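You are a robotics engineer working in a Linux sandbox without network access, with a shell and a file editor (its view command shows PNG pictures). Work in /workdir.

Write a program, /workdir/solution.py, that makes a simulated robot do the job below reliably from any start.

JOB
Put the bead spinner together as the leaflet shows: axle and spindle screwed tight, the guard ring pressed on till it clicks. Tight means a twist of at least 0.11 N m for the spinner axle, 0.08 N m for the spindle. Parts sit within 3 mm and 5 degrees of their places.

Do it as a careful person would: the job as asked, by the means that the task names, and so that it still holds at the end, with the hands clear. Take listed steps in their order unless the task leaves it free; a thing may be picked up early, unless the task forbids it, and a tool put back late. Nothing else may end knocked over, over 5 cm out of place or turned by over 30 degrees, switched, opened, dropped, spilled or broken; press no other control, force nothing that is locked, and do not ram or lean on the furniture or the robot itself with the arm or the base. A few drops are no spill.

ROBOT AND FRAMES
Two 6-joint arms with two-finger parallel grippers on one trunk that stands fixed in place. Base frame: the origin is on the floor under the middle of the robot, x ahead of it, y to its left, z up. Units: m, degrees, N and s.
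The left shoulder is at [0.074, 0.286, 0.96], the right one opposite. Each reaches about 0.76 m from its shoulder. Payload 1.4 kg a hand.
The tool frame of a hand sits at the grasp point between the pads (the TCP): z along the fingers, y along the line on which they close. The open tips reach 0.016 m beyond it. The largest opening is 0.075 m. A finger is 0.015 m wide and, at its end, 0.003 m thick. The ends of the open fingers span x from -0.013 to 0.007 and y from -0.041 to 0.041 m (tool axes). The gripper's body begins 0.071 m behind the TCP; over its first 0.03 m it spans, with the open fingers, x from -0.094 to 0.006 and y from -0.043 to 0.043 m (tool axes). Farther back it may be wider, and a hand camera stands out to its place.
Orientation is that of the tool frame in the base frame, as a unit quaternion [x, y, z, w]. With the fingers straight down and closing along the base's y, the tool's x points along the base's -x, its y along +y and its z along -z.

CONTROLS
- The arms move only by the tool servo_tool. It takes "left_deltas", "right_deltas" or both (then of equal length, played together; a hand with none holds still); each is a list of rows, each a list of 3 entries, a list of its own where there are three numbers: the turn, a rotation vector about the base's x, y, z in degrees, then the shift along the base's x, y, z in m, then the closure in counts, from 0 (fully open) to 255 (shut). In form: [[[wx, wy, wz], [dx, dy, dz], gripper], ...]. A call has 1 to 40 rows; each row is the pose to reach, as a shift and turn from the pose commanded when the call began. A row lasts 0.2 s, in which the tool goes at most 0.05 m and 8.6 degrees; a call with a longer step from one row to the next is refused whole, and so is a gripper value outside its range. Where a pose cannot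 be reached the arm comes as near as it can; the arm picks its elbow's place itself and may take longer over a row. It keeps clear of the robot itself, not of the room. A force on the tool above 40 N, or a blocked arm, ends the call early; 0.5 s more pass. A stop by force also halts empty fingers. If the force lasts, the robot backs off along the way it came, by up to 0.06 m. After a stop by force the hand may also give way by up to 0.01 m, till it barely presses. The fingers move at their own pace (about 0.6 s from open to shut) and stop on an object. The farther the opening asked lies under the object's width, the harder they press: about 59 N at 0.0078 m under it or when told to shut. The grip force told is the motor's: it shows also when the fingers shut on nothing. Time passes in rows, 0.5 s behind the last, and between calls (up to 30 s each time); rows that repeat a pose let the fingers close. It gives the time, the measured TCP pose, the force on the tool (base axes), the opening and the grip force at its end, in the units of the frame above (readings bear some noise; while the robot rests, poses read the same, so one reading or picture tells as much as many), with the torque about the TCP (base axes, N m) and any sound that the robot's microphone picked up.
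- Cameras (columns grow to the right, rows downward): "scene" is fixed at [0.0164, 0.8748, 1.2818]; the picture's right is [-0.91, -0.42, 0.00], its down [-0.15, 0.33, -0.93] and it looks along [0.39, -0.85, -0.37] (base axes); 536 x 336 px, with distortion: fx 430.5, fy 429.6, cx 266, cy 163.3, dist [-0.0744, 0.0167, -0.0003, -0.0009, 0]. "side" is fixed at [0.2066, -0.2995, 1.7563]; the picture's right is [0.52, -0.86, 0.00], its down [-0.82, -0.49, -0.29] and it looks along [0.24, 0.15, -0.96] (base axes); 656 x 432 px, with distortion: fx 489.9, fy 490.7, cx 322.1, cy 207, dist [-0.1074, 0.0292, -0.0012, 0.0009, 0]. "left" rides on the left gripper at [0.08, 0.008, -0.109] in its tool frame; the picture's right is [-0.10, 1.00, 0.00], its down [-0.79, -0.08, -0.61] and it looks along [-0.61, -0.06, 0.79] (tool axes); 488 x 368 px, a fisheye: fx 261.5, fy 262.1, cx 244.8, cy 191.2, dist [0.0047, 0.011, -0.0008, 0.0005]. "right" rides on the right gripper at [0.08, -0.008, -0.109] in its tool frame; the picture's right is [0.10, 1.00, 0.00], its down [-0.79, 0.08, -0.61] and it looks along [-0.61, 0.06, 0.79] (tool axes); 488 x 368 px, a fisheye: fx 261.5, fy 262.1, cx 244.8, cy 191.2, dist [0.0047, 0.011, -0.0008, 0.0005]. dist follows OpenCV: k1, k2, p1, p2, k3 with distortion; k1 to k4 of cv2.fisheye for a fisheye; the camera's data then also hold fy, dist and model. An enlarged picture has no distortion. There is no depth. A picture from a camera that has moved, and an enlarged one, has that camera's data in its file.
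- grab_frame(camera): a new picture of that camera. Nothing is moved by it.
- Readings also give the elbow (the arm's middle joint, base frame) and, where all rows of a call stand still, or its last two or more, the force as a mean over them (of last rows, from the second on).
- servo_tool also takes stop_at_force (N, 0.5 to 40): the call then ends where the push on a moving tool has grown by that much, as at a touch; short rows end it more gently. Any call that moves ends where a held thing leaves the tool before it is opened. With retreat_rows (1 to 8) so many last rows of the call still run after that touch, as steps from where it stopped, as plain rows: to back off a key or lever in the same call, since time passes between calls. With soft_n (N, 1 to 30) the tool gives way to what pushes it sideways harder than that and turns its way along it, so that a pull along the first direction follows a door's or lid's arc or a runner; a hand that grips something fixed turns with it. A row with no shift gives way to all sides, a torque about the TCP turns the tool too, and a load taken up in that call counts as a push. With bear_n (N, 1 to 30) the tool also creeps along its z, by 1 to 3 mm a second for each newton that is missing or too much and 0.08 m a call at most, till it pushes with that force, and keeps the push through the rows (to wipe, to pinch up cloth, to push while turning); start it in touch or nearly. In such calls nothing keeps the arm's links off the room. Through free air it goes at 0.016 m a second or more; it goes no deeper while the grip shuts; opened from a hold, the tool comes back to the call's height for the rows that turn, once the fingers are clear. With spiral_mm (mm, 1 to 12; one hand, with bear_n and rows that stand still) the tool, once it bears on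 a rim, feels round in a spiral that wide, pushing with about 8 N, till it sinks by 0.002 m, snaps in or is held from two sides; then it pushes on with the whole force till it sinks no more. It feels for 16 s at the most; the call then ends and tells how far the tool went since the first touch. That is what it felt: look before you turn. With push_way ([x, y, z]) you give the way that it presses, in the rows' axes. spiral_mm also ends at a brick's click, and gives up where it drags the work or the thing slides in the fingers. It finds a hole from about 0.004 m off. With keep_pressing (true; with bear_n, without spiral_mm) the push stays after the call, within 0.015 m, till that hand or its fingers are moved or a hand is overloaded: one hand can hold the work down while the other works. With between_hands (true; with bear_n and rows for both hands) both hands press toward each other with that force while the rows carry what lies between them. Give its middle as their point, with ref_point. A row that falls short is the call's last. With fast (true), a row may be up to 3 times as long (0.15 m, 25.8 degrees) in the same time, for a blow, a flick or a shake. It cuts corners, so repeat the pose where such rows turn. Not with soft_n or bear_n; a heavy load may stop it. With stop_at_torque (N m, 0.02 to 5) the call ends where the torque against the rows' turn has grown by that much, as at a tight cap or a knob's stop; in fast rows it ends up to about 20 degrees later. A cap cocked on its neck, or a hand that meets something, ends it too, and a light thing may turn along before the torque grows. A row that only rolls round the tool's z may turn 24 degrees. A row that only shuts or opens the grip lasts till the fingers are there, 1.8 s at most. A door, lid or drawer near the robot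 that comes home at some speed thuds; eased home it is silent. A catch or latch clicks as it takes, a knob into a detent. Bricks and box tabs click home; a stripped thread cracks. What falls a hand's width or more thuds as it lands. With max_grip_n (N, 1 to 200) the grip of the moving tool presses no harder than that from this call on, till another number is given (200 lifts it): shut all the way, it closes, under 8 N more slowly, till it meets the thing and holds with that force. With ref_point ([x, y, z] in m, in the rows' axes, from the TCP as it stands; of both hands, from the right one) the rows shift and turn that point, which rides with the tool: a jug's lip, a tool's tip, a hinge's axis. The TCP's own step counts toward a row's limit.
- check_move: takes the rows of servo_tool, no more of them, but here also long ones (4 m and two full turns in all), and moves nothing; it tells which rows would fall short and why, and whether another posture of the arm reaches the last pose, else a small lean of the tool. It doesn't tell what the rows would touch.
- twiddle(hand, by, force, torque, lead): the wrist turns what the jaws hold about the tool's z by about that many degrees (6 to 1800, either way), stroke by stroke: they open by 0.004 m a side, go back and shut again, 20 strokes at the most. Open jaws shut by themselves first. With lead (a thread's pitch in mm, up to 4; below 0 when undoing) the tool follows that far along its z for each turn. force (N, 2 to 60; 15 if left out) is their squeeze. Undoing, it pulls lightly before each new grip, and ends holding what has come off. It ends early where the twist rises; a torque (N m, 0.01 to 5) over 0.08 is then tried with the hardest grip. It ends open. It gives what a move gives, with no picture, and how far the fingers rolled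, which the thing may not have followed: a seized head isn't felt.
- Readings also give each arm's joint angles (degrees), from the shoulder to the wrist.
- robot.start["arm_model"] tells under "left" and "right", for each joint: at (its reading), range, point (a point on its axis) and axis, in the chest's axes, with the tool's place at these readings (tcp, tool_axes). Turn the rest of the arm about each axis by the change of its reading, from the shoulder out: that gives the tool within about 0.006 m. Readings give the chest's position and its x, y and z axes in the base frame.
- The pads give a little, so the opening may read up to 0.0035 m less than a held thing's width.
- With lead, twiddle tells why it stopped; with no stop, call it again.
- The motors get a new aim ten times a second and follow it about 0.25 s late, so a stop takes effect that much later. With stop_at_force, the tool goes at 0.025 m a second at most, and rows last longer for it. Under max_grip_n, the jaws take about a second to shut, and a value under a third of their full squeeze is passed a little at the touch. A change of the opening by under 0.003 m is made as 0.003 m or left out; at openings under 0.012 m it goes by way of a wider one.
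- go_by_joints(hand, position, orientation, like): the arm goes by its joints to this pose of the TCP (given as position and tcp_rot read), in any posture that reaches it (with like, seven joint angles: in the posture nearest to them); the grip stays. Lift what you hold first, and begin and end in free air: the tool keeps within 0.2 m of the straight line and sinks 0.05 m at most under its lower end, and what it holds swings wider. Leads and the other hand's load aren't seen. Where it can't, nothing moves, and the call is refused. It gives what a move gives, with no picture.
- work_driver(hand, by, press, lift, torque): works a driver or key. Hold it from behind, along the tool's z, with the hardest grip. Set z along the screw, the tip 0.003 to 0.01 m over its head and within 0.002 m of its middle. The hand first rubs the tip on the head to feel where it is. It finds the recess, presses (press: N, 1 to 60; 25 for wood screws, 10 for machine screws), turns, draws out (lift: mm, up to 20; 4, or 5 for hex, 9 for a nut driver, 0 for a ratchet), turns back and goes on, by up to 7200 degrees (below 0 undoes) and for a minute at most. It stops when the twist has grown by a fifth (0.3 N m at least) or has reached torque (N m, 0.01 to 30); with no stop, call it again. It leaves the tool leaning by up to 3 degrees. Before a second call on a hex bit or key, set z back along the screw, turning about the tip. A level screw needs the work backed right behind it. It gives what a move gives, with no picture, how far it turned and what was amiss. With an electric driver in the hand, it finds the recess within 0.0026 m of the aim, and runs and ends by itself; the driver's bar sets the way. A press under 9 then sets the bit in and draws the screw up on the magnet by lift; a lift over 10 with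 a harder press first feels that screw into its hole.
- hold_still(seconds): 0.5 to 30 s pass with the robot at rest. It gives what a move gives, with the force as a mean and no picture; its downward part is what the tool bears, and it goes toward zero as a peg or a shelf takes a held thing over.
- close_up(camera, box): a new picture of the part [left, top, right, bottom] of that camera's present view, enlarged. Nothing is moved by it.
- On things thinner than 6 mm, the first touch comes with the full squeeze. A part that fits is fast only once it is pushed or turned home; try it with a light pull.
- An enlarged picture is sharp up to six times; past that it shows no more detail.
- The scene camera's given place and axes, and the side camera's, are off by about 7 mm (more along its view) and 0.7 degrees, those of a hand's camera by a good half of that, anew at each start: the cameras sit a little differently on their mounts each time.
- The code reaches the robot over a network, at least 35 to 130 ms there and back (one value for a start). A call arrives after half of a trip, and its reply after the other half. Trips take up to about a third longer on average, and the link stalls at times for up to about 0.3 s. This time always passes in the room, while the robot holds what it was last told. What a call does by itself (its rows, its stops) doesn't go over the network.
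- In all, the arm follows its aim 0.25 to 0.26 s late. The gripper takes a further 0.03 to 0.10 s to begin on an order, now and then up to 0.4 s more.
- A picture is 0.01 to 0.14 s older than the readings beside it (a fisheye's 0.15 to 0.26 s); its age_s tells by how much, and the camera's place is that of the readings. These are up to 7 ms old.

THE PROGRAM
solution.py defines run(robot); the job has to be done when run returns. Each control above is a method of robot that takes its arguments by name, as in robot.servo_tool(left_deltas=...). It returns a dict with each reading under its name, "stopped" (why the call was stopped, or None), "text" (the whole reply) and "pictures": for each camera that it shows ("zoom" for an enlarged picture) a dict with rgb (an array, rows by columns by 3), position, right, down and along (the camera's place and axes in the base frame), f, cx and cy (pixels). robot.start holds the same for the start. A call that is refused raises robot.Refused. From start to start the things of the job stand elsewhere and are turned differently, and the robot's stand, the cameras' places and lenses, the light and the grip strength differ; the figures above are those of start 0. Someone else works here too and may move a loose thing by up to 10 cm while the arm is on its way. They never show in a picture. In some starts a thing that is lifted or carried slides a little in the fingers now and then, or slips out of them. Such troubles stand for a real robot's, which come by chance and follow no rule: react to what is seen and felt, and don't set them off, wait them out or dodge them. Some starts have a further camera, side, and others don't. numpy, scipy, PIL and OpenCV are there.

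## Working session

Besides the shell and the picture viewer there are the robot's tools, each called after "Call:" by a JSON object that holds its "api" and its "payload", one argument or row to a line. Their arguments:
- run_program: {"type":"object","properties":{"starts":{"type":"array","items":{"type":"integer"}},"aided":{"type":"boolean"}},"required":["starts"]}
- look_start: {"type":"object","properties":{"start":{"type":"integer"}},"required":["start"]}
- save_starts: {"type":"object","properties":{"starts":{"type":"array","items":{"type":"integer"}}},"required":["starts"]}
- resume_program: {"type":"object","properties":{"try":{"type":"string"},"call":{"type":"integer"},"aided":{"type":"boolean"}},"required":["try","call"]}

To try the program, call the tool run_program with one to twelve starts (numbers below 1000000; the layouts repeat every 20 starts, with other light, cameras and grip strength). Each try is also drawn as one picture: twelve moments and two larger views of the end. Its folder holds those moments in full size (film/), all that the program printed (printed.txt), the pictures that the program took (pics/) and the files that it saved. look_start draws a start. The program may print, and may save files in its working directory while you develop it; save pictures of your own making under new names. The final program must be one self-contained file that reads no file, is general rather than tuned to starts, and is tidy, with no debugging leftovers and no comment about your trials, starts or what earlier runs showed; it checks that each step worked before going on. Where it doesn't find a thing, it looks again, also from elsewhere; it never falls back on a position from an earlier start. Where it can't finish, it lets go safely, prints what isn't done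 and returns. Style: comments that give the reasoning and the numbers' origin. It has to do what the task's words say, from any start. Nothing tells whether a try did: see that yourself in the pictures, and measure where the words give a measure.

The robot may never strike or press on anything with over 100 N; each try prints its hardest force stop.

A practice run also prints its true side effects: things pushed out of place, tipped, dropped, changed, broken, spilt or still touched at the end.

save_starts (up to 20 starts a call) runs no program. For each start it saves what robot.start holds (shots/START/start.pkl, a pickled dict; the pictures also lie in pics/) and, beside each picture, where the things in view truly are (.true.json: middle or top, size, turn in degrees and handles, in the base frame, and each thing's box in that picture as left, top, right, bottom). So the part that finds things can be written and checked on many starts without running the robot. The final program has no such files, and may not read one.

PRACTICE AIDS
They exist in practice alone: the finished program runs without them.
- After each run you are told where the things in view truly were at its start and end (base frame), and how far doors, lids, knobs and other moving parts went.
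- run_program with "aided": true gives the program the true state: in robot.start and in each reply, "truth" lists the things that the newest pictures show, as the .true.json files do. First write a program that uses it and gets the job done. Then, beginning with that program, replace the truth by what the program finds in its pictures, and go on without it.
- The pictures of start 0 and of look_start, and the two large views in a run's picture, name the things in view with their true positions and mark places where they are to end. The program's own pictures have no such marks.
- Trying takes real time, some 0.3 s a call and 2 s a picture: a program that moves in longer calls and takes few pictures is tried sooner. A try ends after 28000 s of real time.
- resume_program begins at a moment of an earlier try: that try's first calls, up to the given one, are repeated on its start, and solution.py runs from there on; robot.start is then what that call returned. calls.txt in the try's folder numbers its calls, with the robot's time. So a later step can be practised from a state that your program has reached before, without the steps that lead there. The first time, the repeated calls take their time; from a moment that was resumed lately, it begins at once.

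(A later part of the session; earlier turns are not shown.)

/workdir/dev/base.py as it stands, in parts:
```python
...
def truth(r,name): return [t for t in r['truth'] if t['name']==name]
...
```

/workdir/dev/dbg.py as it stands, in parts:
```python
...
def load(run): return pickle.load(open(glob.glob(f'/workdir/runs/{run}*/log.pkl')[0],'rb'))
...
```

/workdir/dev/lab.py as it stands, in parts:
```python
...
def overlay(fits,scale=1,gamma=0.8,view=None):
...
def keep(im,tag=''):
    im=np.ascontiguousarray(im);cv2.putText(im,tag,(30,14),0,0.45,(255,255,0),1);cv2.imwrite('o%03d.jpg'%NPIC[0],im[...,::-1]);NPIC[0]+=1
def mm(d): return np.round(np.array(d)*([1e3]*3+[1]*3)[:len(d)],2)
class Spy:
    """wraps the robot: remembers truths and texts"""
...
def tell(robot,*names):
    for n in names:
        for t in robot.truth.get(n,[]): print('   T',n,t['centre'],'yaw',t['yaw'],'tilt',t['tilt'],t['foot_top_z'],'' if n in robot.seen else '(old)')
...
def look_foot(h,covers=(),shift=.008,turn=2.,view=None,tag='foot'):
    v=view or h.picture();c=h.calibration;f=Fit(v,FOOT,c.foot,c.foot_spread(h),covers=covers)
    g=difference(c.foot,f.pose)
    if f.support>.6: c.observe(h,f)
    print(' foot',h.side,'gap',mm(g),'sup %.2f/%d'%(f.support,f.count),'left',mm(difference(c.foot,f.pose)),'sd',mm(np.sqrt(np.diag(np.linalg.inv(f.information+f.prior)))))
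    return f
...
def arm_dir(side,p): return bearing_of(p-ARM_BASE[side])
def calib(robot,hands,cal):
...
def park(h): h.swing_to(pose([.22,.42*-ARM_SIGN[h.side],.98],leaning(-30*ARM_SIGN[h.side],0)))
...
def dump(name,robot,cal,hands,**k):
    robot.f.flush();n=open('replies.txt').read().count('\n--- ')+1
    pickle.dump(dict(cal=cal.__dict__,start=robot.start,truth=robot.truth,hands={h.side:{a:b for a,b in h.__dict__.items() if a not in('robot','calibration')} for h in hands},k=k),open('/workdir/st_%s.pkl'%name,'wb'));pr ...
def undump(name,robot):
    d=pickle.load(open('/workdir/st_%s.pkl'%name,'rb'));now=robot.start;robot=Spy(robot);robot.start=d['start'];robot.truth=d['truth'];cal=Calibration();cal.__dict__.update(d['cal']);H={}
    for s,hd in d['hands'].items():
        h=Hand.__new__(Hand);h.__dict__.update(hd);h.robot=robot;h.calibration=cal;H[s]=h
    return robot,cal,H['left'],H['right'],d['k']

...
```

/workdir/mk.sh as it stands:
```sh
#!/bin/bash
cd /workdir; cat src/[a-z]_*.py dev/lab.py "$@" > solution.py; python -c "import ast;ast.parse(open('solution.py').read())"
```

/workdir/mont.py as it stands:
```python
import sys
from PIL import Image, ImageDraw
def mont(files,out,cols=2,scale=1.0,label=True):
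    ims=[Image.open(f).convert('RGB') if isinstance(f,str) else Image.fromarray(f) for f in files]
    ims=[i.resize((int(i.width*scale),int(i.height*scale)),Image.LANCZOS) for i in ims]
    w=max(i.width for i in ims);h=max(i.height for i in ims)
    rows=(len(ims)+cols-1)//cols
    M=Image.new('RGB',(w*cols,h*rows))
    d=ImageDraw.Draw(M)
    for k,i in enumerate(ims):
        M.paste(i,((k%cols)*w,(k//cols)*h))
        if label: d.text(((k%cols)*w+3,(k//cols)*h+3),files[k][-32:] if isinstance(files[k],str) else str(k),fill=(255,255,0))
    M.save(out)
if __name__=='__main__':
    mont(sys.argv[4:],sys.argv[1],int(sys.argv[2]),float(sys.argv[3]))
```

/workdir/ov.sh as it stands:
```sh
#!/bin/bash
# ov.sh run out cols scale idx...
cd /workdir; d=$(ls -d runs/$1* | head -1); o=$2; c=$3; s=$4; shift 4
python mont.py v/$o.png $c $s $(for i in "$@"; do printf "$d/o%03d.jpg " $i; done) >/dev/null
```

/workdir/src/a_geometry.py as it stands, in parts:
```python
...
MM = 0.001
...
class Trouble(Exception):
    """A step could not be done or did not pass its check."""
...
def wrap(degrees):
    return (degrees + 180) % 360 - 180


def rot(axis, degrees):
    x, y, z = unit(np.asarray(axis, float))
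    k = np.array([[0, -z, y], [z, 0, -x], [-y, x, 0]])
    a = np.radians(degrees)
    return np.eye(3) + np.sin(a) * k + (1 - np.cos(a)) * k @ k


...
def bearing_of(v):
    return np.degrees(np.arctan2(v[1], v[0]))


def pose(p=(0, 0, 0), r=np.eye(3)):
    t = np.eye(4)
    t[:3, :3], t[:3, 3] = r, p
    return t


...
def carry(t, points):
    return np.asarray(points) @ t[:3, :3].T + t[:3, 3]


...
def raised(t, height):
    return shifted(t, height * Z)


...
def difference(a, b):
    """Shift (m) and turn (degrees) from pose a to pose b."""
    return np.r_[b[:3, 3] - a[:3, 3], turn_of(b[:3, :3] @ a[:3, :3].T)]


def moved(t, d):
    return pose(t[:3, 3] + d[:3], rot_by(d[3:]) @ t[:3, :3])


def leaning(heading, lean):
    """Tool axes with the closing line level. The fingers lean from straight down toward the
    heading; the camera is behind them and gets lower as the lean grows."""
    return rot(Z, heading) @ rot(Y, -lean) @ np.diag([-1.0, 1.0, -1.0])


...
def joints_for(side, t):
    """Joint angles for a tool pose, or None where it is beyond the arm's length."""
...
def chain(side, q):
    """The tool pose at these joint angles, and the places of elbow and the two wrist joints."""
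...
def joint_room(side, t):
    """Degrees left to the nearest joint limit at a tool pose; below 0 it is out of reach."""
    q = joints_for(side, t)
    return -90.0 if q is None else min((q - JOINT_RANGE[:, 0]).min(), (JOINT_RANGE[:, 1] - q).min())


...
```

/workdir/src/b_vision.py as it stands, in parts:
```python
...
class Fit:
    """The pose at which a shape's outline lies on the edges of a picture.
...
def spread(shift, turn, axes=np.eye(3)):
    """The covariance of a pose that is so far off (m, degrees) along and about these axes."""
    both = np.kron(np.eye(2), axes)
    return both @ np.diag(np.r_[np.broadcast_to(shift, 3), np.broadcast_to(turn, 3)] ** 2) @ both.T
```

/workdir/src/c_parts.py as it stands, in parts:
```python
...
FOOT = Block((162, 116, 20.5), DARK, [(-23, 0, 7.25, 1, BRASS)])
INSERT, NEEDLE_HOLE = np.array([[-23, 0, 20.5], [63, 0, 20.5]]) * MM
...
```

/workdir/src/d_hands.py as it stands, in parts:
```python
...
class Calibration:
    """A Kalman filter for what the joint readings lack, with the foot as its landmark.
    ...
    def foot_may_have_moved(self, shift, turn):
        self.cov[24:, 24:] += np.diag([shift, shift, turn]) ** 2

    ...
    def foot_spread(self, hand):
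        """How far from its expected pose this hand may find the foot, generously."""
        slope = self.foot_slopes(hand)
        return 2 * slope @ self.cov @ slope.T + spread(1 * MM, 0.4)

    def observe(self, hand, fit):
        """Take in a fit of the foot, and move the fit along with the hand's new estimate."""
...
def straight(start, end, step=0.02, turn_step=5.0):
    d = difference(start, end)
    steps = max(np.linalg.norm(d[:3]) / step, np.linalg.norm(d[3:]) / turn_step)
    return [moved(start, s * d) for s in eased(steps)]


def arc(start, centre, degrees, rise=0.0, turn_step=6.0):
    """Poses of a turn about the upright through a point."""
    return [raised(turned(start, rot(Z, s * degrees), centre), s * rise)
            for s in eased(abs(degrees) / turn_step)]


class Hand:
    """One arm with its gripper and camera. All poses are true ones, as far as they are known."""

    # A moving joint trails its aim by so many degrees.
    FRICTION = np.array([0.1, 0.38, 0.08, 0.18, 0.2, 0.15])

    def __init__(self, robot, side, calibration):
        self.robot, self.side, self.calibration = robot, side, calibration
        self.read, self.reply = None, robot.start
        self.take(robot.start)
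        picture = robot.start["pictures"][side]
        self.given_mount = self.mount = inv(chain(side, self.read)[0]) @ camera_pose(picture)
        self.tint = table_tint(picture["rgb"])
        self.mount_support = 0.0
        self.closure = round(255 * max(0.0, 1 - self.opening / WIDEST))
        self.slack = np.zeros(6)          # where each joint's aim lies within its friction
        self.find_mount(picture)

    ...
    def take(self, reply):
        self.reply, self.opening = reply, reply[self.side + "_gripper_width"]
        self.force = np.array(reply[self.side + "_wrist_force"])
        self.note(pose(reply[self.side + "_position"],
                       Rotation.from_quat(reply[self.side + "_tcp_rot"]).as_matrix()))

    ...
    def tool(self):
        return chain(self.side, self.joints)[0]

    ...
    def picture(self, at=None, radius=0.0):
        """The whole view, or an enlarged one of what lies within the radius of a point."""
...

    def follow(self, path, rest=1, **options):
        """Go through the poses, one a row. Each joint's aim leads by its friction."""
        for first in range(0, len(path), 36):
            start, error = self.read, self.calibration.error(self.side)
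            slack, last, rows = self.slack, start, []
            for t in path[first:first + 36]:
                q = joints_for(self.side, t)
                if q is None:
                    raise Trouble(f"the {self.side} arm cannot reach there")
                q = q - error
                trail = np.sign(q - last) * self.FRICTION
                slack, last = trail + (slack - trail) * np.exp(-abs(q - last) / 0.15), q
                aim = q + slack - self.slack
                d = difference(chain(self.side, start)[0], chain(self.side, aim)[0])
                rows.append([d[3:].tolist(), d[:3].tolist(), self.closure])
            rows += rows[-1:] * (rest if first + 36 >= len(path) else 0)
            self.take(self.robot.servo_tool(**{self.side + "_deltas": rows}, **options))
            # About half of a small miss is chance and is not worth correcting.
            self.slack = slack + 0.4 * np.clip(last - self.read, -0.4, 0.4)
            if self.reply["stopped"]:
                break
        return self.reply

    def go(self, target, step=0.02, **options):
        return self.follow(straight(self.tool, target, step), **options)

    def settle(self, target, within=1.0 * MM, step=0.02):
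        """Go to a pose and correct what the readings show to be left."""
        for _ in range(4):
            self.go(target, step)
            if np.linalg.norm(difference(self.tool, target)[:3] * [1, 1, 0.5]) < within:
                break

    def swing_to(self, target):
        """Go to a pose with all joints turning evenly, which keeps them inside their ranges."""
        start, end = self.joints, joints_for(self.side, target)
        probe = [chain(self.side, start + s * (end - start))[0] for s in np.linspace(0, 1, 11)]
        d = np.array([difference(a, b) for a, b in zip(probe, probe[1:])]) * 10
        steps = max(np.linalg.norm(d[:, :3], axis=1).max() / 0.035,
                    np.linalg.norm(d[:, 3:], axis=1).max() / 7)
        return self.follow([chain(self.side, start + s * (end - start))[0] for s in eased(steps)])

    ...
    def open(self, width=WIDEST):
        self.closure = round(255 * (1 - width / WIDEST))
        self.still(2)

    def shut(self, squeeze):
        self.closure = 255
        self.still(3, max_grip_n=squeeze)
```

Call:
{"api": "resume_program", "payload": {
  "try": "012_start10",
  "call": 28,
  "aided": true
}}

```text
start 10: the program ran to its end; ended at 55 s after 15 calls; force stops 0; side effects: none; picture: runs/013_start10/film.png
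truly, at the start (base frame, m): spinner foot middle [0.464, -0.097, 0.75], turned -87.0 degrees; ball bearing middle [0.388, -0.274, 0.768], turned 91.0 degrees; ball bearing middle [0.304, -0.276, 0.768], turned 91.0 degrees; spacer sleeve middle [0.346, -0.275, 0.773], turned 91.0 degrees; spinner bowl middle [0.459, 0.086, 0.77], turned 88.0 degrees; beading needle middle [0.476, -0.275, 0.796], turned 111.0 degrees; spinner axle middle [0.335, -0.083, 0.753], turned -11.0 degrees; guard ring middle [0.331, 0.064, 0.752], turned -84.0 degrees; spindle middle [0.296, -0.159, 0.75], turned -178.0 degrees; peg block middle [0.394, -0.274, 0.755], turned -89.0 degrees; brake cheek middle [0.358, -0.465, 0.774], turned -93.0 degrees; plain cheek middle [0.428, -0.465, 0.771], turned -86.0 degrees; coil bridge middle [0.503, -0.425, 0.779], turned 3.0 degrees; leaflet middle [0.64, -0.075, 0.873], turned -90.0 degrees; brake cheek middle [0.358, -0.545, 0.774], turned -87.0 degrees; plain cheek middle [0.428, -0.545, 0.771], turned -94.0 degrees
truly, at the end (base frame, m): spinner foot middle [0.464, -0.097, 0.75], turned -87.0 degrees; ball bearing middle [0.388, -0.274, 0.768], turned 91.0 degrees; ball bearing middle [0.304, -0.276, 0.768], turned 91.0 degrees; spacer sleeve middle [0.346, -0.275, 0.773], turned 91.0 degrees; spinner bowl middle [0.459, 0.086, 0.77], turned 88.0 degrees; beading needle middle [0.476, -0.275, 0.796], turned 111.0 degrees; spinner axle middle [0.469, -0.071, 0.788], turned -131.0 degrees; guard ring middle [0.331, 0.064, 0.752], turned -84.0 degrees; spindle middle [0.296, -0.159, 0.75], turned -178.0 degrees; leaflet middle [0.64, -0.075, 0.873], turned -90.0 degrees; peg block middle [0.394, -0.274, 0.755], turned -89.0 degrees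; coil bridge middle [0.503, -0.425, 0.779], turned 3.0 degrees; plain cheek middle [0.428, -0.465, 0.771], turned -86.0 degrees; brake cheek middle [0.358, -0.465, 0.774], turned -93.0 degrees
in hand [-0.15  0.13  0.35  0.03 -0.06 -0.07] 0.7553191489361702
0.001 t 45.2 p [458.27 -79.58 803.38] F [-2.7 -0.5  2.1] Tq [0.0, 0.02, 0.03] w 0.0067 g 40.0  
   T spinner axle [0.465, -0.073, 0.788] yaw -131.0 tilt 0 [0.761, 0.816] 
  tip [0.28 0.33 0.3 ] 0.03879948299312551
-0.001 t 46.2 p [459.54 -81.86 803.51] F [-0.1  0.5  0. ] Tq [0.0, 0.02, 0.03] w 0.0067 g 40.0  
   T spinner axle [0.466, -0.074, 0.788] yaw -131.0 tilt 0 [0.761, 0.816] 
  tip [ 1.17 -0.72  0.37] 0.20871421006431595
-0.003 t 47.7 p [459.78 -81.32 803.36] F [-0.5  0.   0.5] Tq [-0.01, 0.0, -0.05] w 0.0067 g 39.3  
   T spinner axle [0.466, -0.073, 0.788] yaw -131.0 tilt 0 [0.761, 0.816] 
  tip [1.68 0.12 0.12] 0.5272453569304686
-0.005 t 49.4 p [460.12 -80.3  802.92] F [-1.9 -0.1  2.4] Tq [-0.04, 0.06, -0.01] w 0.0067 g 39.5  
   T spinner axle [0.467, -0.072, 0.788] yaw -131.0 tilt 1 [0.761, 0.816] 
  tip [ 2.77  1.01 -0.09] 1.1284951142777766
-0.008 t 51.5 p [461.29 -78.61 802.58] F [-1.8 -1.   1.7] Tq [-0.01, -0.01, -0.01] w 0.0067 g 40.4  
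   T spinner axle [0.469, -0.071, 0.788] yaw -131.0 tilt 1 [0.761, 0.816] 
  tip [ 3.91  3.09 -0.45] 1.6294857850024684
dumped in at call 12 t 51.5
open t 53.1 p [460.37 -78.93 801.29] F [-0.8 -0.2  0.6] Tq [0.02, -0.1, 0.03] w 0.0196 g 0.1  
   T spinner axle [0.469, -0.071, 0.788] yaw -131.0 tilt 0 [0.761, 0.816] 
   T spinner foot [0.464, -0.097, 0.75] yaw -87.0 tilt 0 [0.74, 0.761] 
dumped open at call 15 t 54.7
```

```bash
cd /workdir; ./ov.sh 013 a3 3 0.8 0 3 5; ls runs/013_start10; cat runs/013_start10/calls.txt | tail -3
```

```text
calls.txt
film
film.png
fits.pkl
o000.jpg
o001.jpg
o002.jpg
o003.jpg
o004.jpg
o005.jpg
pics
printed.txt
replies.txt
solution.py
41 53.1 s servo_tool
42 54.7 s hold_still
43 54.8 s close_up
```

View /workdir/v/a3.png

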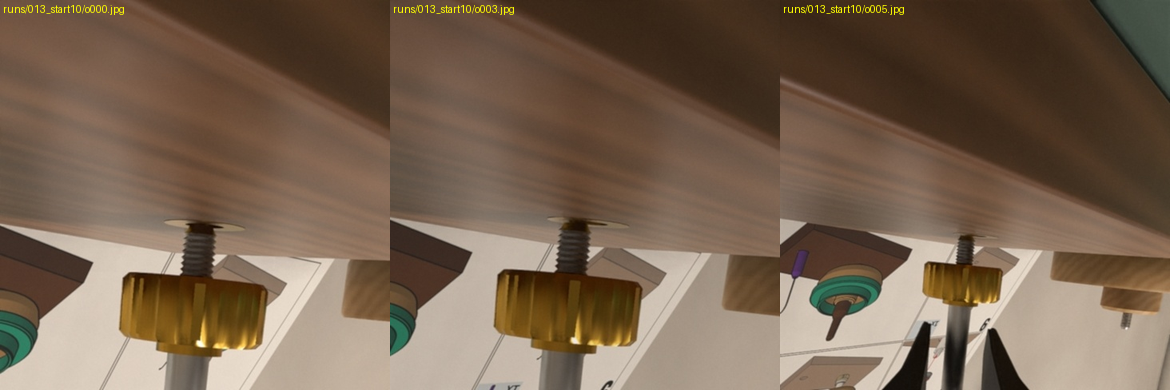

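```bash
cd /workdir; cat > dev/x5.py <<'E'
def run(robot):
    robot=Spy(robot);cal=Calibration();R=Hand(robot,'right',cal);L=Hand(robot,'left',cal)
    park(L);calib(robot,[R],cal);R.shut(40);out=[]
    for hd,ln in((0,35),(60,35),(-50,45)):
        c=carry(cal.foot,INSERT);r=leaning(arm_dir('right',c)+hd,ln);T0=pose(c+.002*Z-r@[0.007,0,.016],r)
        R.swing_to(raised(T0,.05));R.settle(raised(T0,.004));q0=R.read.copy();cur=np.eye(4);A0=chain('right',q0)[0];A=A0
        v=R.picture();f=Fit(v,FOOT,cal.foot,cal.foot_spread(R));cal.observe(R,f)
        for dz,w in((-.005,0),(-.01,0),(-.015,0),(-.02,0),(-.026,0),(-.026,2),(-.026,-2),(-.02,0),(-.01,0),(0,0)):
            B=moved(A0,np.r_[0,0,dz,w*r[:,2]]);d=difference(A,B);A=B
            R.take(robot.servo_tool(right_deltas=[[(d[3:]*s).tolist(),(d[:3]*s).tolist(),255] for s in(.33,.67,1,1,1,1)]))
            out.append((hd,joints_for('right',B),R.read.copy(),np.r_[R.force,R.reply['right_wrist_torque']]))
            s=''
            if dz in(-.015,-.026) and w==0:
                v=R.picture();f=Fit(v,FOOT,cal.foot,spread(.004,2));s=mm(difference(cal.foot,f.pose))
            print(hd,dz,w,mm(difference(A0,chain('right',R.read)[0])),R.force,s)
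        R.go(raised(T0,.05))
    pickle.dump(out,open('k.pkl','wb'))
E
./mk.sh dev/x5.py
```

```text
(no output)
```

Call:
{"api": "run_program", "payload": {
  "starts": [2,11],
  "aided": true
}}

```text
start 2: the program ran to its end; ended at 99 s after 60 calls; force stops 0; side effects: none; picture: runs/014_start2/film.png
truly, at the start (base frame, m): spinner foot middle [0.369, -0.037, 0.75], turned -72.0 degrees; ball bearing middle [0.358, -0.206, 0.768], turned 94.0 degrees; ball bearing middle [0.274, -0.211, 0.768], turned 94.0 degrees; spacer sleeve middle [0.316, -0.209, 0.773], turned 94.0 degrees; spinner bowl middle [0.431, 0.178, 0.77], turned 86.0 degrees; beading needle middle [0.445, -0.203, 0.796], turned 114.0 degrees; spinner axle middle [0.324, -0.274, 0.753], turned 11.0 degrees; guard ring middle [0.287, 0.155, 0.752], turned 90.0 degrees; spindle middle [0.237, -0.042, 0.75], turned 90.0 degrees; peg block middle [0.364, -0.206, 0.755], turned -86.0 degrees; brake cheek middle [0.308, -0.415, 0.774], turned -93.0 degrees; coil bridge middle [0.453, -0.375, 0.779], turned 3.0 degrees; plain cheek middle [0.378, -0.415, 0.771], turned -86.0 degrees; brake cheek middle [0.308, -0.495, 0.774], turned -87.0 degrees; plain cheek middle [0.378, -0.495, 0.771], turned -94.0 degrees; coil bridge middle [0.453, -0.485, 0.779], turned -3.0 degrees
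truly, at the end (base frame, m): spinner foot middle [0.369, -0.037, 0.75], turned -72.0 degrees; ball bearing middle [0.358, -0.206, 0.768], turned 94.0 degrees; ball bearing middle [0.274, -0.211, 0.768], turned 94.0 degrees; spacer sleeve middle [0.316, -0.209, 0.773], turned 94.0 degrees; spinner bowl middle [0.431, 0.178, 0.77], turned 86.0 degrees; beading needle middle [0.445, -0.203, 0.796], turned 114.0 degrees; spinner axle middle [0.324, -0.274, 0.753], turned 11.0 degrees; guard ring middle [0.287, 0.155, 0.752], turned 90.0 degrees; spindle middle [0.237, -0.042, 0.75], turned 90.0 degrees; peg block middle [0.364, -0.206, 0.755], turned -86.0 degrees; leaflet middle [0.597, -0.02, 0.873], turned -90.0 degrees; coil bridge middle [0.453, -0.375, 0.779], turned 3.0 degrees; plain cheek middle [0.378, -0.415, 0.771], turned -86.0 degrees; brake cheek middle [0.308, -0.415, 0.774], turned -93.0 degrees
.53 -1.32  2.35 -0.29  0.36 -1.  ] sup 0.98/166 left [-0.22 -0.06  0.23  0.08  0.18 -0.  ] sd [0.25 0.12 0.26 0.19 0.2  0.16]
 foot right gap [ 2.75  1.14 -3.06  0.65 -0.16  0.75] sup 0.94/160 left [ 0.12  0.61 -0.91  0.86 -0.32  0.11] sd [0.12 0.29 0.31 0.21 0.25 0.14]
0 -0.005 0 [ 0.5   0.6  -3.4   0.12 -0.19 -0.13] [ 0.4 -0.1  0.7] 
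0 -0.01 0 [ 1.5   1.5  -3.6   0.35 -0.48 -0.09] [-0.6 -0.4  3.8] 
0 -0.015 0 [ 3.8   3.66 -4.13  0.83 -1.12 -0.12] [-1.3 -2.7  6.2] [-0.75 -0.8  -0.47 -0.04 -0.12 -0.09]
0 -0.02 0 [ 6.9   7.   -4.5   1.72 -1.88 -0.09] [-2.6 -2.8  7.4] 
0 -0.026 0 [ 9.86  9.3  -4.59  2.29 -2.69 -0.13] [-2.8 -1.8  9.6] [-1.02 -1.51 -0.68 -0.1  -0.08 -0.09]
0 -0.026 2 [11.   10.2  -4.5   3.19 -2.38 -1.63] [-2.6 -2.2  8. ] 
0 -0.026 -2 [11.6  11.6  -4.7   2.23 -3.66  1.04] [-3.4 -4.   9.5] 
0 -0.02 0 [11.8  11.4  -4.3   2.53 -3.27  0.01] [-1.1 -2.8  6.1] 
0 -0.01 0 [10.4  10.3  -3.6   2.23 -2.84 -0.05] [0.5 0.5 0.9] 
0 0 0 [ 1.8   1.9  -3.1   0.02 -0.62 -0.09] [ 1.5 -0.4 -1.2] 
60 -0.005 0 [ 0.4  -0.2  -3.3  -0.09  0.12 -0.13] [ 1.   0.6 -0.4] 
60 -0.01 0 [ 0.8   0.   -4.6  -0.09  0.12 -0.13] [-1.7 -1.1  4. ] 
60 -0.015 0 [ 1.42  1.06 -5.33  0.15  0.02 -0.09] [-1.8 -2.1  5.6] [-0.32 -0.65 -0.21  0.27 -0.56 -0.21]
60 -0.02 0 [ 0.    0.8  -5.5   0.37  0.49 -0.02] [-2.4 -2.   8.1] 
60 -0.026 0 [ 0.72  1.79 -5.83  0.8   0.61 -0.2 ] [-2.5 -4.2 10.4] [-1.34  0.64 -0.55  0.22 -0.51 -0.01]
60 -0.026 2 [ 0.8   2.   -5.6   0.79  2.18 -1.89] [-1.8 -3.   9.9] 
60 -0.026 -2 [ 0.8   2.4  -5.6   1.58  0.52  0.37] [-1.7 -3.1 10.6] 
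60 -0.02 0 [ 0.9   2.4  -5.2   1.63  0.76 -0.07] [-1.5 -3.7  7.7] 
60 -0.01 0 [ 0.9   2.5  -4.8   1.54  0.69 -0.17] [ 0.1 -1.   3.5] 
60 0 0 [-0.3  -0.7  -3.9   0.66  0.91 -0.16] [ 0.4 -0.4 -0.5] 
-50 -0.005 0 [-0.4   0.   -3.1   0.04 -0.15 -0.11] [-0.8 -0.6  1.3] 
-50 -0.01 0 [ 0.8   1.1  -3.5   0.24 -0.37 -0.02] [-0.1  0.2  1.7] 
-50 -0.015 0 [ 6.15  6.56 -3.84  1.29 -2.06 -0.35] [-1.2 -0.6  2.8] [-2.01 -0.9   0.1   0.04  0.42 -0.  ]
-50 -0.02 0 [10.   10.5  -4.1   2.27 -2.82 -0.38] [-0.5 -0.6  4.6] 
-50 -0.026 0 [13.84 13.84 -4.48  3.11 -4.06 -0.82] [-0.6 -0.2  4.4] [-0.75 -3.61 -0.57 -0.01  0.08 -0.36]
-50 -0.026 2 [16.2  13.9  -4.7   4.39 -4.64 -2.1 ] [-0.8  0.9  6. ] 
-50 -0.026 -2 [15.8  13.5  -4.7   1.97 -4.6  -0.11] [-0.5  0.1  6.1] 
-50 -0.02 0 [14.6  12.   -4.4   2.38 -4.   -1.06] [0.4 0.3 3.6] 
-50 -0.01 0 [ 7.6   6.1  -3.5   0.83 -2.29 -0.74] [0.8 1.5 2. ] 
-50 0 0 [ 1.7   0.3  -2.4  -0.39 -0.35 -0.28] [ 0.4  0.5 -2.4]

start 11: the program ran to its end; ended at 101 s after 60 calls; force stops 0; side effects: none; picture: runs/014_start11/film.png
truly, at the start (base frame, m): spinner foot middle [0.417, -0.059, 0.75], turned -83.0 degrees; ball bearing middle [0.333, -0.209, 0.768], turned 93.0 degrees; ball bearing middle [0.249, -0.213, 0.768], turned 93.0 degrees; spacer sleeve middle [0.291, -0.211, 0.773], turned 93.0 degrees; spinner bowl middle [0.419, 0.128, 0.77], turned -89.0 degrees; beading needle middle [0.42, -0.207, 0.796], turned 113.0 degrees; spinner axle middle [0.277, -0.007, 0.753], turned -166.0 degrees; guard ring middle [0.291, 0.118, 0.752], turned 84.0 degrees; spindle middle [0.292, -0.095, 0.75], turned 106.0 degrees; peg block middle [0.339, -0.208, 0.755], turned -87.0 degrees; coil bridge middle [0.453, -0.425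, 0.779], turned 3.0 degrees; leaflet middle [0.597, -0.07, 0.873], turned -90.0 degrees; brake cheek middle [0.308, -0.465, 0.774], turned -93.0 degrees; plain cheek middle [0.378, -0.465, 0.771], turned -86.0 degrees; brake cheek middle [0.308, -0.545, 0.774], turned -87.0 degrees; plain cheek middle [0.378, -0.545, 0.771], turned -94.0 degrees
truly, at the end (base frame, m): spinner foot middle [0.418, -0.059, 0.75], turned -84.0 degrees; ball bearing middle [0.333, -0.209, 0.768], turned 93.0 degrees; ball bearing middle [0.249, -0.213, 0.768], turned 93.0 degrees; spacer sleeve middle [0.291, -0.211, 0.773], turned 93.0 degrees; spinner bowl middle [0.419, 0.128, 0.77], turned -89.0 degrees; beading needle middle [0.42, -0.207, 0.796], turned 113.0 degrees; spinner axle middle [0.277, -0.007, 0.753], turned -166.0 degrees; guard ring middle [0.291, 0.118, 0.752], turned 84.0 degrees; spindle middle [0.292, -0.095, 0.75], turned 106.0 degrees; leaflet middle [0.597, -0.07, 0.873], turned -90.0 degrees; peg block middle [0.339, -0.208, 0.755], turned -87.0 degrees; coil bridge middle [0.453, -0.425, 0.779], turned 3.0 degrees; plain cheek middle [0.378, -0.465, 0.771], turned -86.0 degrees; brake cheek middle [0.308, -0.465, 0.774], turned -93.0 degrees
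.25  1.09  0.21 -0.21 -0.25] sup 0.97/164 left [-0.05 -0.02  0.1   0.12  0.04  0.03] sd [0.27 0.12 0.26 0.27 0.21 0.19]
 foot right gap [ 0.88  0.61 -0.67  0.5   0.13  0.19] sup 0.92/164 left [ 0.15  0.3  -0.4   0.31  0.11  0.08] sd [0.14 0.33 0.34 0.2  0.28 0.14]
0 -0.005 0 [-1.3  -1.1  -6.7  -0.4   0.4   0.01] [-0.5 -1.1  1. ] 
0 -0.01 0 [-1.2  -0.9  -7.2  -0.35  0.27  0.04] [-1.8 -2.1  2.7] 
0 -0.015 0 [-1.31 -1.09 -7.76 -0.4   0.36  0.07] [-3.6 -2.4  7.9] [ 0.11 -0.   -0.38 -0.36  0.16 -0.17]
0 -0.02 0 [-1.1  -0.9  -7.9  -0.39  0.14 -0.11] [-4.1 -3.6 11.4] 
0 -0.026 0 [-1.12 -0.87 -8.35 -0.36  0.27  0.05] [-8.  -6.2 14. ] [ 0.27  0.11 -0.82 -0.35  0.19 -0.18]
0 -0.026 2 [-0.6  -1.3  -8.2   0.22  0.47 -1.64] [-7.3 -5.6 14.7] 
0 -0.026 -2 [-0.7  -1.1  -8.2  -1.01 -0.32  1.17] [-6.7 -5.2 14.3] 
0 -0.02 0 [-0.4  -1.6  -7.9  -0.6  -0.11  0.44] [-5.6 -3.6 11. ] 
0 -0.01 0 [-0.5  -1.5  -7.4  -0.61  0.03  0.31] [-3.9 -2.1  5.5] 
0 0 0 [-1.5  -2.   -5.7  -0.79  0.24  0.26] [-0.4 -0.7 -0.9] 
60 -0.005 0 [ 1.4  -0.3  -3.7   0.1  -0.05 -0.1 ] [-0.3  0.4  0.4] 
60 -0.01 0 [ 1.1   0.3  -4.9   0.1  -0.05 -0.1 ] [-0.9 -0.5  2.7] 
60 -0.015 0 [ 0.48 -0.41 -5.51 -0.01 -0.02 -0.04] [-1.6 -1.6  5.4] [-0.7   1.52 -0.5   0.18 -1.12 -0.1 ]
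60 -0.02 0 [ 1.1   0.6  -5.3   0.35  0.07 -0.15] [-1.1 -2.8  7.3] 
60 -0.026 0 [ 0.47  0.11 -5.75  0.67  0.38 -0.23] [-2.6 -2.7 10.6] [-0.75  0.37 -0.52  0.21 -1.01 -0.03]
60 -0.026 2 [ 1.6   1.5  -5.6   1.48  1.67 -2.16] [-2.5 -4.   9.4] 
60 -0.026 -2 [ 1.9   1.7  -5.8   1.91 -0.08  0.61] [-0.9 -2.7 10.5] 
60 -0.02 0 [ 1.8   2.   -5.5   1.85  0.38 -0.35] [ 0.5 -2.1  7.4] 
60 -0.01 0 [ 1.5   2.4  -5.2   1.78  0.3  -0.38] [ 1.  -1.3  3.4] 
60 0 0 [-1.   -0.3  -3.8   0.8   0.83 -0.36] [ 0.   1.  -0.2] 
-50 -0.005 0 [ 0.7   1.   -1.3   0.24 -0.13 -0.01] [-0.4 -0.7  0.2] 
-50 -0.01 0 [ 0.8   1.4  -6.2   0.14 -0.12 -0.06] [0.8 0.  0.1] 
-50 -0.015 0 [ 2.25  2.87 -6.51  0.54 -0.47  0.09] [-1.4 -0.7  2.6] [-0.11  0.06 -0.43 -0.25  0.12 -0.2 ]
-50 -0.02 0 [ 7.9   8.7  -7.    1.78 -2.07 -0.02] [-0.7  0.1  3.5] 
-50 -0.026 0 [12.85 12.62 -7.33  2.7  -3.29 -0.18] [-0.3 -0.1  4.9] [-0.68 -0.81 -0.29 -0.2   0.32 -0.26]
-50 -0.026 2 [13.6  12.8  -7.4   3.82 -3.92 -1.57] [-0.2 -0.2  5.1] 
-50 -0.026 -2 [13.4  10.7  -7.5   1.45 -3.52  0.68] [-0.4 -0.5  3.6] 
-50 -0.02 0 [11.7   8.5  -6.9   1.77 -3.11 -0.58] [ 0.1 -0.4  2. ] 
-50 -0.01 0 [ 5.6   4.4  -6.1   0.76 -1.6  -0.46] [-0.6  0.2  0.3] 
-50 0 0 [ 0.7   1.2  -0.8   0.1  -0.27 -0.31] [-0.6  0.4 -1.7]
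```

```bash
cd /workdir; cat > /tmp/a.py <<'E'
exec(open('src/a_geometry.py').read())
import pickle,glob
np.set_printoptions(precision=2,suppress=True,linewidth=170)
for f in sorted(glob.glob('runs/014*/k.pkl')):
    o=pickle.load(open(f,'rb'));E=[];T=[];H=[]
    for hd,c,q,w in o:
        t=chain('right',q)[0];J=np.array([difference(t,chain('right',q+.01*e)[0])*100 for e in np.eye(6)]);J[:,:3]*=180/np.pi
        T.append(-J@w);E.append(np.radians(c-q));H.append(hd)
    E,T,H=map(np.array,(E,T,H))
    for j in range(6):
        A=np.c_[E[:,j],H[:,None]==np.unique(H)];x=np.linalg.lstsq(A,T[:,j],rcond=None)[0];print(j,'k %.1f'%x[0],'res %.3f'%np.std(A@x-T[:,j]),'range',T[:,j].min().round(2),T[:,j].max().round(2))
E
python /tmp/a.py
```

```text
0 k 60.6 res 0.252 range -0.35 0.88
1 k 74.1 res 0.359 range -0.7 4.44
2 k 63.4 res 0.383 range -0.5 1.74
3 k 7.6 res 0.148 range -0.93 0.39
4 k 4.4 res 0.117 range -0.38 0.4
5 k 3.9 res 0.033 range -0.13 0.1
0 k 44.1 res 0.214 range -0.55 0.65
1 k 60.1 res 0.386 range -0.79 3.47
2 k 52.0 res 0.316 range -0.31 1.62
3 k 7.8 res 0.154 range -0.71 0.59
4 k 6.0 res 0.121 range -0.42 0.41
5 k 4.2 res 0.053 range -0.22 0.07
```

```bash
cd /workdir; python - <<'E'
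s=open('src/d_hands.py').read()
s=s.replace("""    FRICTION = np.array([0.1, 0.38, 0.08, 0.18, 0.2, 0.15])
""","""    FRICTION = np.array([0.1, 0.38, 0.08, 0.18, 0.2, 0.15])
    # N m for a radian between a joint and its aim, measured by pressing on the table.
    STIFFNESS = np.array([70, 70, 65, 9, 5.5, 4.5])
""")
s=s.replace("""        self.slack = np.zeros(6)          # where each joint's aim lies within its friction
""","""        # A joint's aim is the angle wanted, plus its sag, its friction and the load it is to bear.
        self.aim, self.wanted = self.read, self.read
        self.sag, self.slack, self.push = np.zeros(6), np.zeros(6), np.zeros(3)
""")
a=s.index("    def follow(");b=s.index("    def go(")
s=s[:a]+'''    def load(self, q, force, at):
        """The lead of the joints' aims that makes a point of the tool push with this force."""
        point = [carry(chain(self.side, q + d)[0], at) for d in np.r_[np.zeros((1, 6)), 0.01 * np.eye(6)]]
        return np.degrees((point[1:] - point[0]) @ force / np.radians(0.01) / self.STIFFNESS)

    def follow(self, path, rest=1, push=None, at=np.zeros(3), **options):
        """Go through the poses, one a row. With a push (a force, at a point of the tool) the
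        tool is taken to be in touch; without, what it misses its pose by is put down to sag."""
        before, after = self.push, np.zeros(3) if push is None else np.asarray(push, float)
        error, share = self.calibration.error(self.side), np.linspace(0, 1, len(path) + 1)[1:]
        for first in range(0, len(path), 36):
            start, rows = chain(self.side, self.aim)[0], []
            for t, s in zip(path[first:first + 36], share[first:]):
                q = joints_for(self.side, t)
                if q is None:
                    raise Trouble(f"the {self.side} arm cannot reach there")
                change, self.wanted = q - error - self.wanted, q - error
                trail = np.sign(change) * self.FRICTION
                self.slack = trail + (self.slack - trail) * np.exp(-abs(change) / 0.15)
                self.push = before + min(1, s * len(path) / 3) * (after - before) if s < 1 else after
                self.aim = self.wanted + self.sag + self.slack
                if self.push.any():
                    self.aim += self.load(q, self.push, at)
                d = difference(start, chain(self.side, self.aim)[0])
                rows.append([d[3:].tolist(), d[:3].tolist(), self.closure])
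            rows += rows[-1:] * (rest if first + 36 >= len(path) else 0)
            self.take(self.robot.servo_tool(**{self.side + "_deltas": rows}, **options))
            if self.reply["stopped"]:
                self.wanted, self.aim, self.push = self.read, self.read + self.sag, np.zeros(3)
                return self.reply
        if push is None:
            # Part of a small miss is chance, and is not worth correcting.
            miss = self.wanted - self.read
            self.sag = np.clip(self.sag + miss - 0.4 * np.clip(miss, -0.4, 0.4), -4, 4)
        return self.reply

    @property
    def meant(self):
        """The pose that the tool was last sent to."""
        return chain(self.side, self.wanted + self.calibration.error(self.side))[0]

'''+s[b:]
s=s.replace("return self.follow(straight(self.tool, target, step), **options)","return self.follow(straight(self.meant, target, step), **options)")
s=s.replace("start, end = self.joints, joints_for(self.side, target)","start, end = joints_for(self.side, self.meant), joints_for(self.side, target)")
open('src/d_hands.py','w').write(s)
s=open('dev/x3.py').read()
s+='''    r=R.tool[:3,:3];tip=G[:3,3];out=rot(Z,hd)@X;side=np.cross(Z,out)
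    def place(d): return pose(hole+d-r@tip,r)
    for i,o in enumerate((2,0,-1,-2,-3,-2,-1)):
        d=o*MM*out
        R.settle(place(d+.002*Z),.0007);a=carry(R.tool,tip)-hole
        R.follow([place(d)]*4,push=-2*Z,at=tip);b=carry(R.tool,tip)-hole
        v=R.picture(hole+.01*Z,.03);keep(v.lens['rgb'],str(o));print(o,'hover',mm([a@out,a@side,a[2]]),'down',mm([b@out,b@side,b[2]]),R.force,R.reply['text'].count('sound'),robot.seen['spinner axle'][0]['centre'],robot.seen['spinner axle'][0]['foot_top_z'])
        dump('peck%d'%i,robot,cal,[L,R],G=G)
        R.go(place(d+.003*Z))
'''
open('dev/x6.py','w').write(s)
E
./mk.sh dev/x6.py
```

```text
(no output)
```

Call:
{"api": "run_program", "payload": {
  "starts": [10],
  "aided": true
}}

```text
start 10: the program ran to its end; ended at 83 s after 72 calls; force stops 0; side effects: sp axle is still touched; picture: runs/015_start10/film.png
truly, at the start (base frame, m): spinner foot middle [0.464, -0.097, 0.75], turned -87.0 degrees; ball bearing middle [0.388, -0.274, 0.768], turned 91.0 degrees; ball bearing middle [0.304, -0.276, 0.768], turned 91.0 degrees; spacer sleeve middle [0.346, -0.275, 0.773], turned 91.0 degrees; spinner bowl middle [0.459, 0.086, 0.77], turned 88.0 degrees; beading needle middle [0.476, -0.275, 0.796], turned 111.0 degrees; spinner axle middle [0.335, -0.083, 0.753], turned -11.0 degrees; guard ring middle [0.331, 0.064, 0.752], turned -84.0 degrees; spindle middle [0.296, -0.159, 0.75], turned -178.0 degrees; peg block middle [0.394, -0.274, 0.755], turned -89.0 degrees; brake cheek middle [0.358, -0.465, 0.774], turned -93.0 degrees; plain cheek middle [0.428, -0.465, 0.771], turned -86.0 degrees; coil bridge middle [0.503, -0.425, 0.779], turned 3.0 degrees; leaflet middle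 [0.64, -0.075, 0.873], turned -90.0 degrees; brake cheek middle [0.358, -0.545, 0.774], turned -87.0 degrees; plain cheek middle [0.428, -0.545, 0.771], turned -94.0 degrees
truly, at the end (base frame, m): spinner foot middle [0.466, -0.097, 0.758], turned -88.0 degrees; ball bearing middle [0.388, -0.274, 0.768], turned 91.0 degrees; ball bearing middle [0.304, -0.276, 0.768], turned 91.0 degrees; spacer sleeve middle [0.346, -0.275, 0.773], turned 91.0 degrees; spinner bowl middle [0.459, 0.086, 0.77], turned 88.0 degrees; beading needle middle [0.476, -0.275, 0.796], turned 111.0 degrees; spinner axle middle [0.466, -0.075, 0.791], turned -128.0 degrees; guard ring middle [0.331, 0.064, 0.752], turned -84.0 degrees; spindle middle [0.296, -0.159, 0.75], turned -178.0 degrees; leaflet middle [0.64, -0.075, 0.873], turned -90.0 degrees; peg block middle [0.394, -0.274, 0.755], turned -89.0 degrees; coil bridge middle [0.503, -0.425, 0.779], turned 3.0 degrees; plain cheek middle [0.428, -0.465, 0.771], turned -86.0 degrees; brake cheek middle [0.358, -0.465, 0.774], turned -93.0 degrees
 0.31  1.28] 0.6370967741935484
axle [-0.09 -0.19  0.31  0.09  0.17  0.13] 0.6910569105691057
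down t 26.3 p [344.28 -92.6  761.91] F [-0.4 -0.3  0.7] Tq [0.0, 0.01, -0.02] w 0.0349 g 0.0  
[-0.97  0.1   0.01  0.07  0.03  0.05]
shut t 28.5 p [343.67 -93.21 761.22] F [ 0.4 -0.3 -0.2] Tq [-0.01, 0.01, 0.02] w 0.0067 g 40.4  
up t 30.6 p [344.54 -93.05 858.94] F [-0.6 -0.9 -1.5] Tq [0.04, -0.02, 0.0] w 0.0067 g 40.2  
room 31.384073880604674
in hand [-0.27  0.08 -1.26  0.05  0.   -0.12] 0.7486631016042781
 foot right gap [-0.55 -1.33  2.03  0.2  -0.56 -0.13] sup 0.95/148 left [-0.03 -0.03  0.01  0.09 -0.11 -0.01] sd [0.2  0.23 0.11 0.1  0.11 0.21]
   T spinner axle [0.466, -0.073, 0.815] yaw -130.0 tilt 2 [0.787, 0.843] 
   T spinner foot [0.464, -0.097, 0.75] yaw -87.0 tilt 0 [0.74, 0.761] 
est axle [465.32 -75.76 814.43] tilt 0.6090446112102577 foot [  0.46  -0.1  -87.02]
in hand [ 0.1  -0.02  0.06  0.03  2.25 -0.07] 0.75
 foot right gap [-0.03  0.15  0.4   0.24 -0.37  0.17] sup 0.90/176 left [ 0.01 -0.01 -0.04  0.14 -0.19  0.09] sd [0.18 0.14 0.11 0.09 0.1  0.17]
   T spinner axle [0.465, -0.074, 0.796] yaw -131.0 tilt 1 [0.769, 0.824] 
   T spinner foot [0.464, -0.097, 0.75] yaw -87.0 tilt 0 [0.74, 0.761] 
est axle [464.2  -76.11 795.81] tilt 2.711123024797458 foot [  0.46  -0.1  -87.09]
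hover t 43.2 p [457.4  -83.39 806.88] F [-1.1  0.9 -0.3] Tq [0.03, 0.0, -0.03] w 0.0067 g 40.3  
   T spinner axle [0.464, -0.074, 0.792] yaw -130.0 tilt 2 [0.764, 0.819] 
dumped hover at call 29 t 43.2
2 hover [ 1.89 -0.24  2.52] down [ 2.22 -0.26  0.55] [ 1.  -0.7  3. ] 0 [0.466, -0.073, 0.788] [0.761, 0.816]
dumped peck0 at call 33 t 46.9
0 hover [ 0.53 -0.42  1.74] down [-3.38  1.6  -3.28] [0.  1.5 0.7] 0 [0.461, -0.076, 0.784] [0.757, 0.811]
dumped peck1 at call 40 t 53.4
-1 hover [-3.97  0.77 -0.95] down [-2.13  0.17 -2.81] [-2.7 -0.2  0.6] 0 [0.463, -0.076, 0.784] [0.757, 0.812]
dumped peck2 at call 47 t 59.9
-2 hover [-1.88  0.37  0.89] down [-4.79  0.02 -2.34] [ 0.3  0.3 -0.6] 0 [0.461, -0.078, 0.784] [0.757, 0.812]
dumped peck3 at call 53 t 65.5
-3 hover [-3.73 -0.06  1.27] down [-5.15  1.   -2.4 ] [ 0.1 -0.4  0.5] 0 [0.46, -0.078, 0.784] [0.757, 0.812]
dumped peck4 at call 58 t 70.1
-2 hover [-1.46 -0.39  1.94] down [-3.38 -0.25 -2.54] [-0.8 -0.3 -1.6] 0 [0.463, -0.078, 0.784] [0.757, 0.811]
dumped peck5 at call 65 t 76.6
-1 hover [-0.67  0.02  1.64] down [-1.52  0.27 -2.28] [ 0.  -0.3 -0.4] 0 [0.463, -0.076, 0.784] [0.757, 0.812]
dumped peck6 at call 71 t 82.1
```

```bash
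cd /workdir; cat > dev/x7.py <<'E'
def run(robot):
    robot,cal,L,R,k=undump('peck1',robot)
    R.follow([R.tool]*3,push=np.zeros(3));R.open(.03);R.go(raised(R.tool,.05));cal.foot_may_have_moved(.003,2)
    hole=carry(cal.foot,INSERT);a=arm_dir('right',hole);LEAN=35
    def at(hd,h): 
        r=leaning(hd,LEAN);return pose(carry(cal.foot,INSERT)+h*Z-r@[0,0,.009],r)
    R.swing_to(at(a+50,.075));f=look_foot(R);tell(robot,'spinner axle','spinner foot');print([round(joint_room('right',at(a+d,.03))) for d in range(-90,91,15)])
    R.settle(at(a+50,.033));look_foot(R)
    for i in range(14):
        R.shut(40);c=carry(cal.foot,INSERT);tq=[]
        for j in range(4):
            R.follow(arc(R.meant,c,-25),push=-3*Z,at=np.array([0,0,.009]));lag=difference(R.tool,R.meant);tq.append((round(float(lag[5]),1),R.reply['right_wrist_torque'][2]))
            if lag[5]<-2.5: break
        print(i,tq,mm(lag[:3]),R.force,R.opening,[l for l in R.reply['text'].split('\n') if 'sound' in l or 'heard' in l])
        R.follow([R.tool]*3,push=np.zeros(3));R.open(.025)
        R.follow(arc(R.meant,c,wrap(a+50-bearing_of(R.meant[:3,2])),turn_step=7));cal.foot_may_have_moved(.001,1)
        v=R.picture();f=Fit(v,FOOT,cal.foot,cal.foot_spread(R));cal.observe(R,f);t=robot.truth['spinner axle'][0];u=robot.truth['spinner foot'][0];print('    ',t['centre'],t['yaw'],t['tilt'],t['foot_top_z'],u['centre'],u['yaw'],round(f.support,2))
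        R.go(at(a+50,.033));dump('s%d'%i,robot,cal,[L,R])
    keep(overlay([f]))
E
./mk.sh dev/x7.py; sed -i "s/;print('dumped',name,'at call',n,'t',robot.t)/;open('dumps.txt','a').write('%s call %d t %s\\\\n'%(name,n,robot.t))/" dev/lab.py; ./mk.sh dev/x7.py
```

```text
(no output)
```

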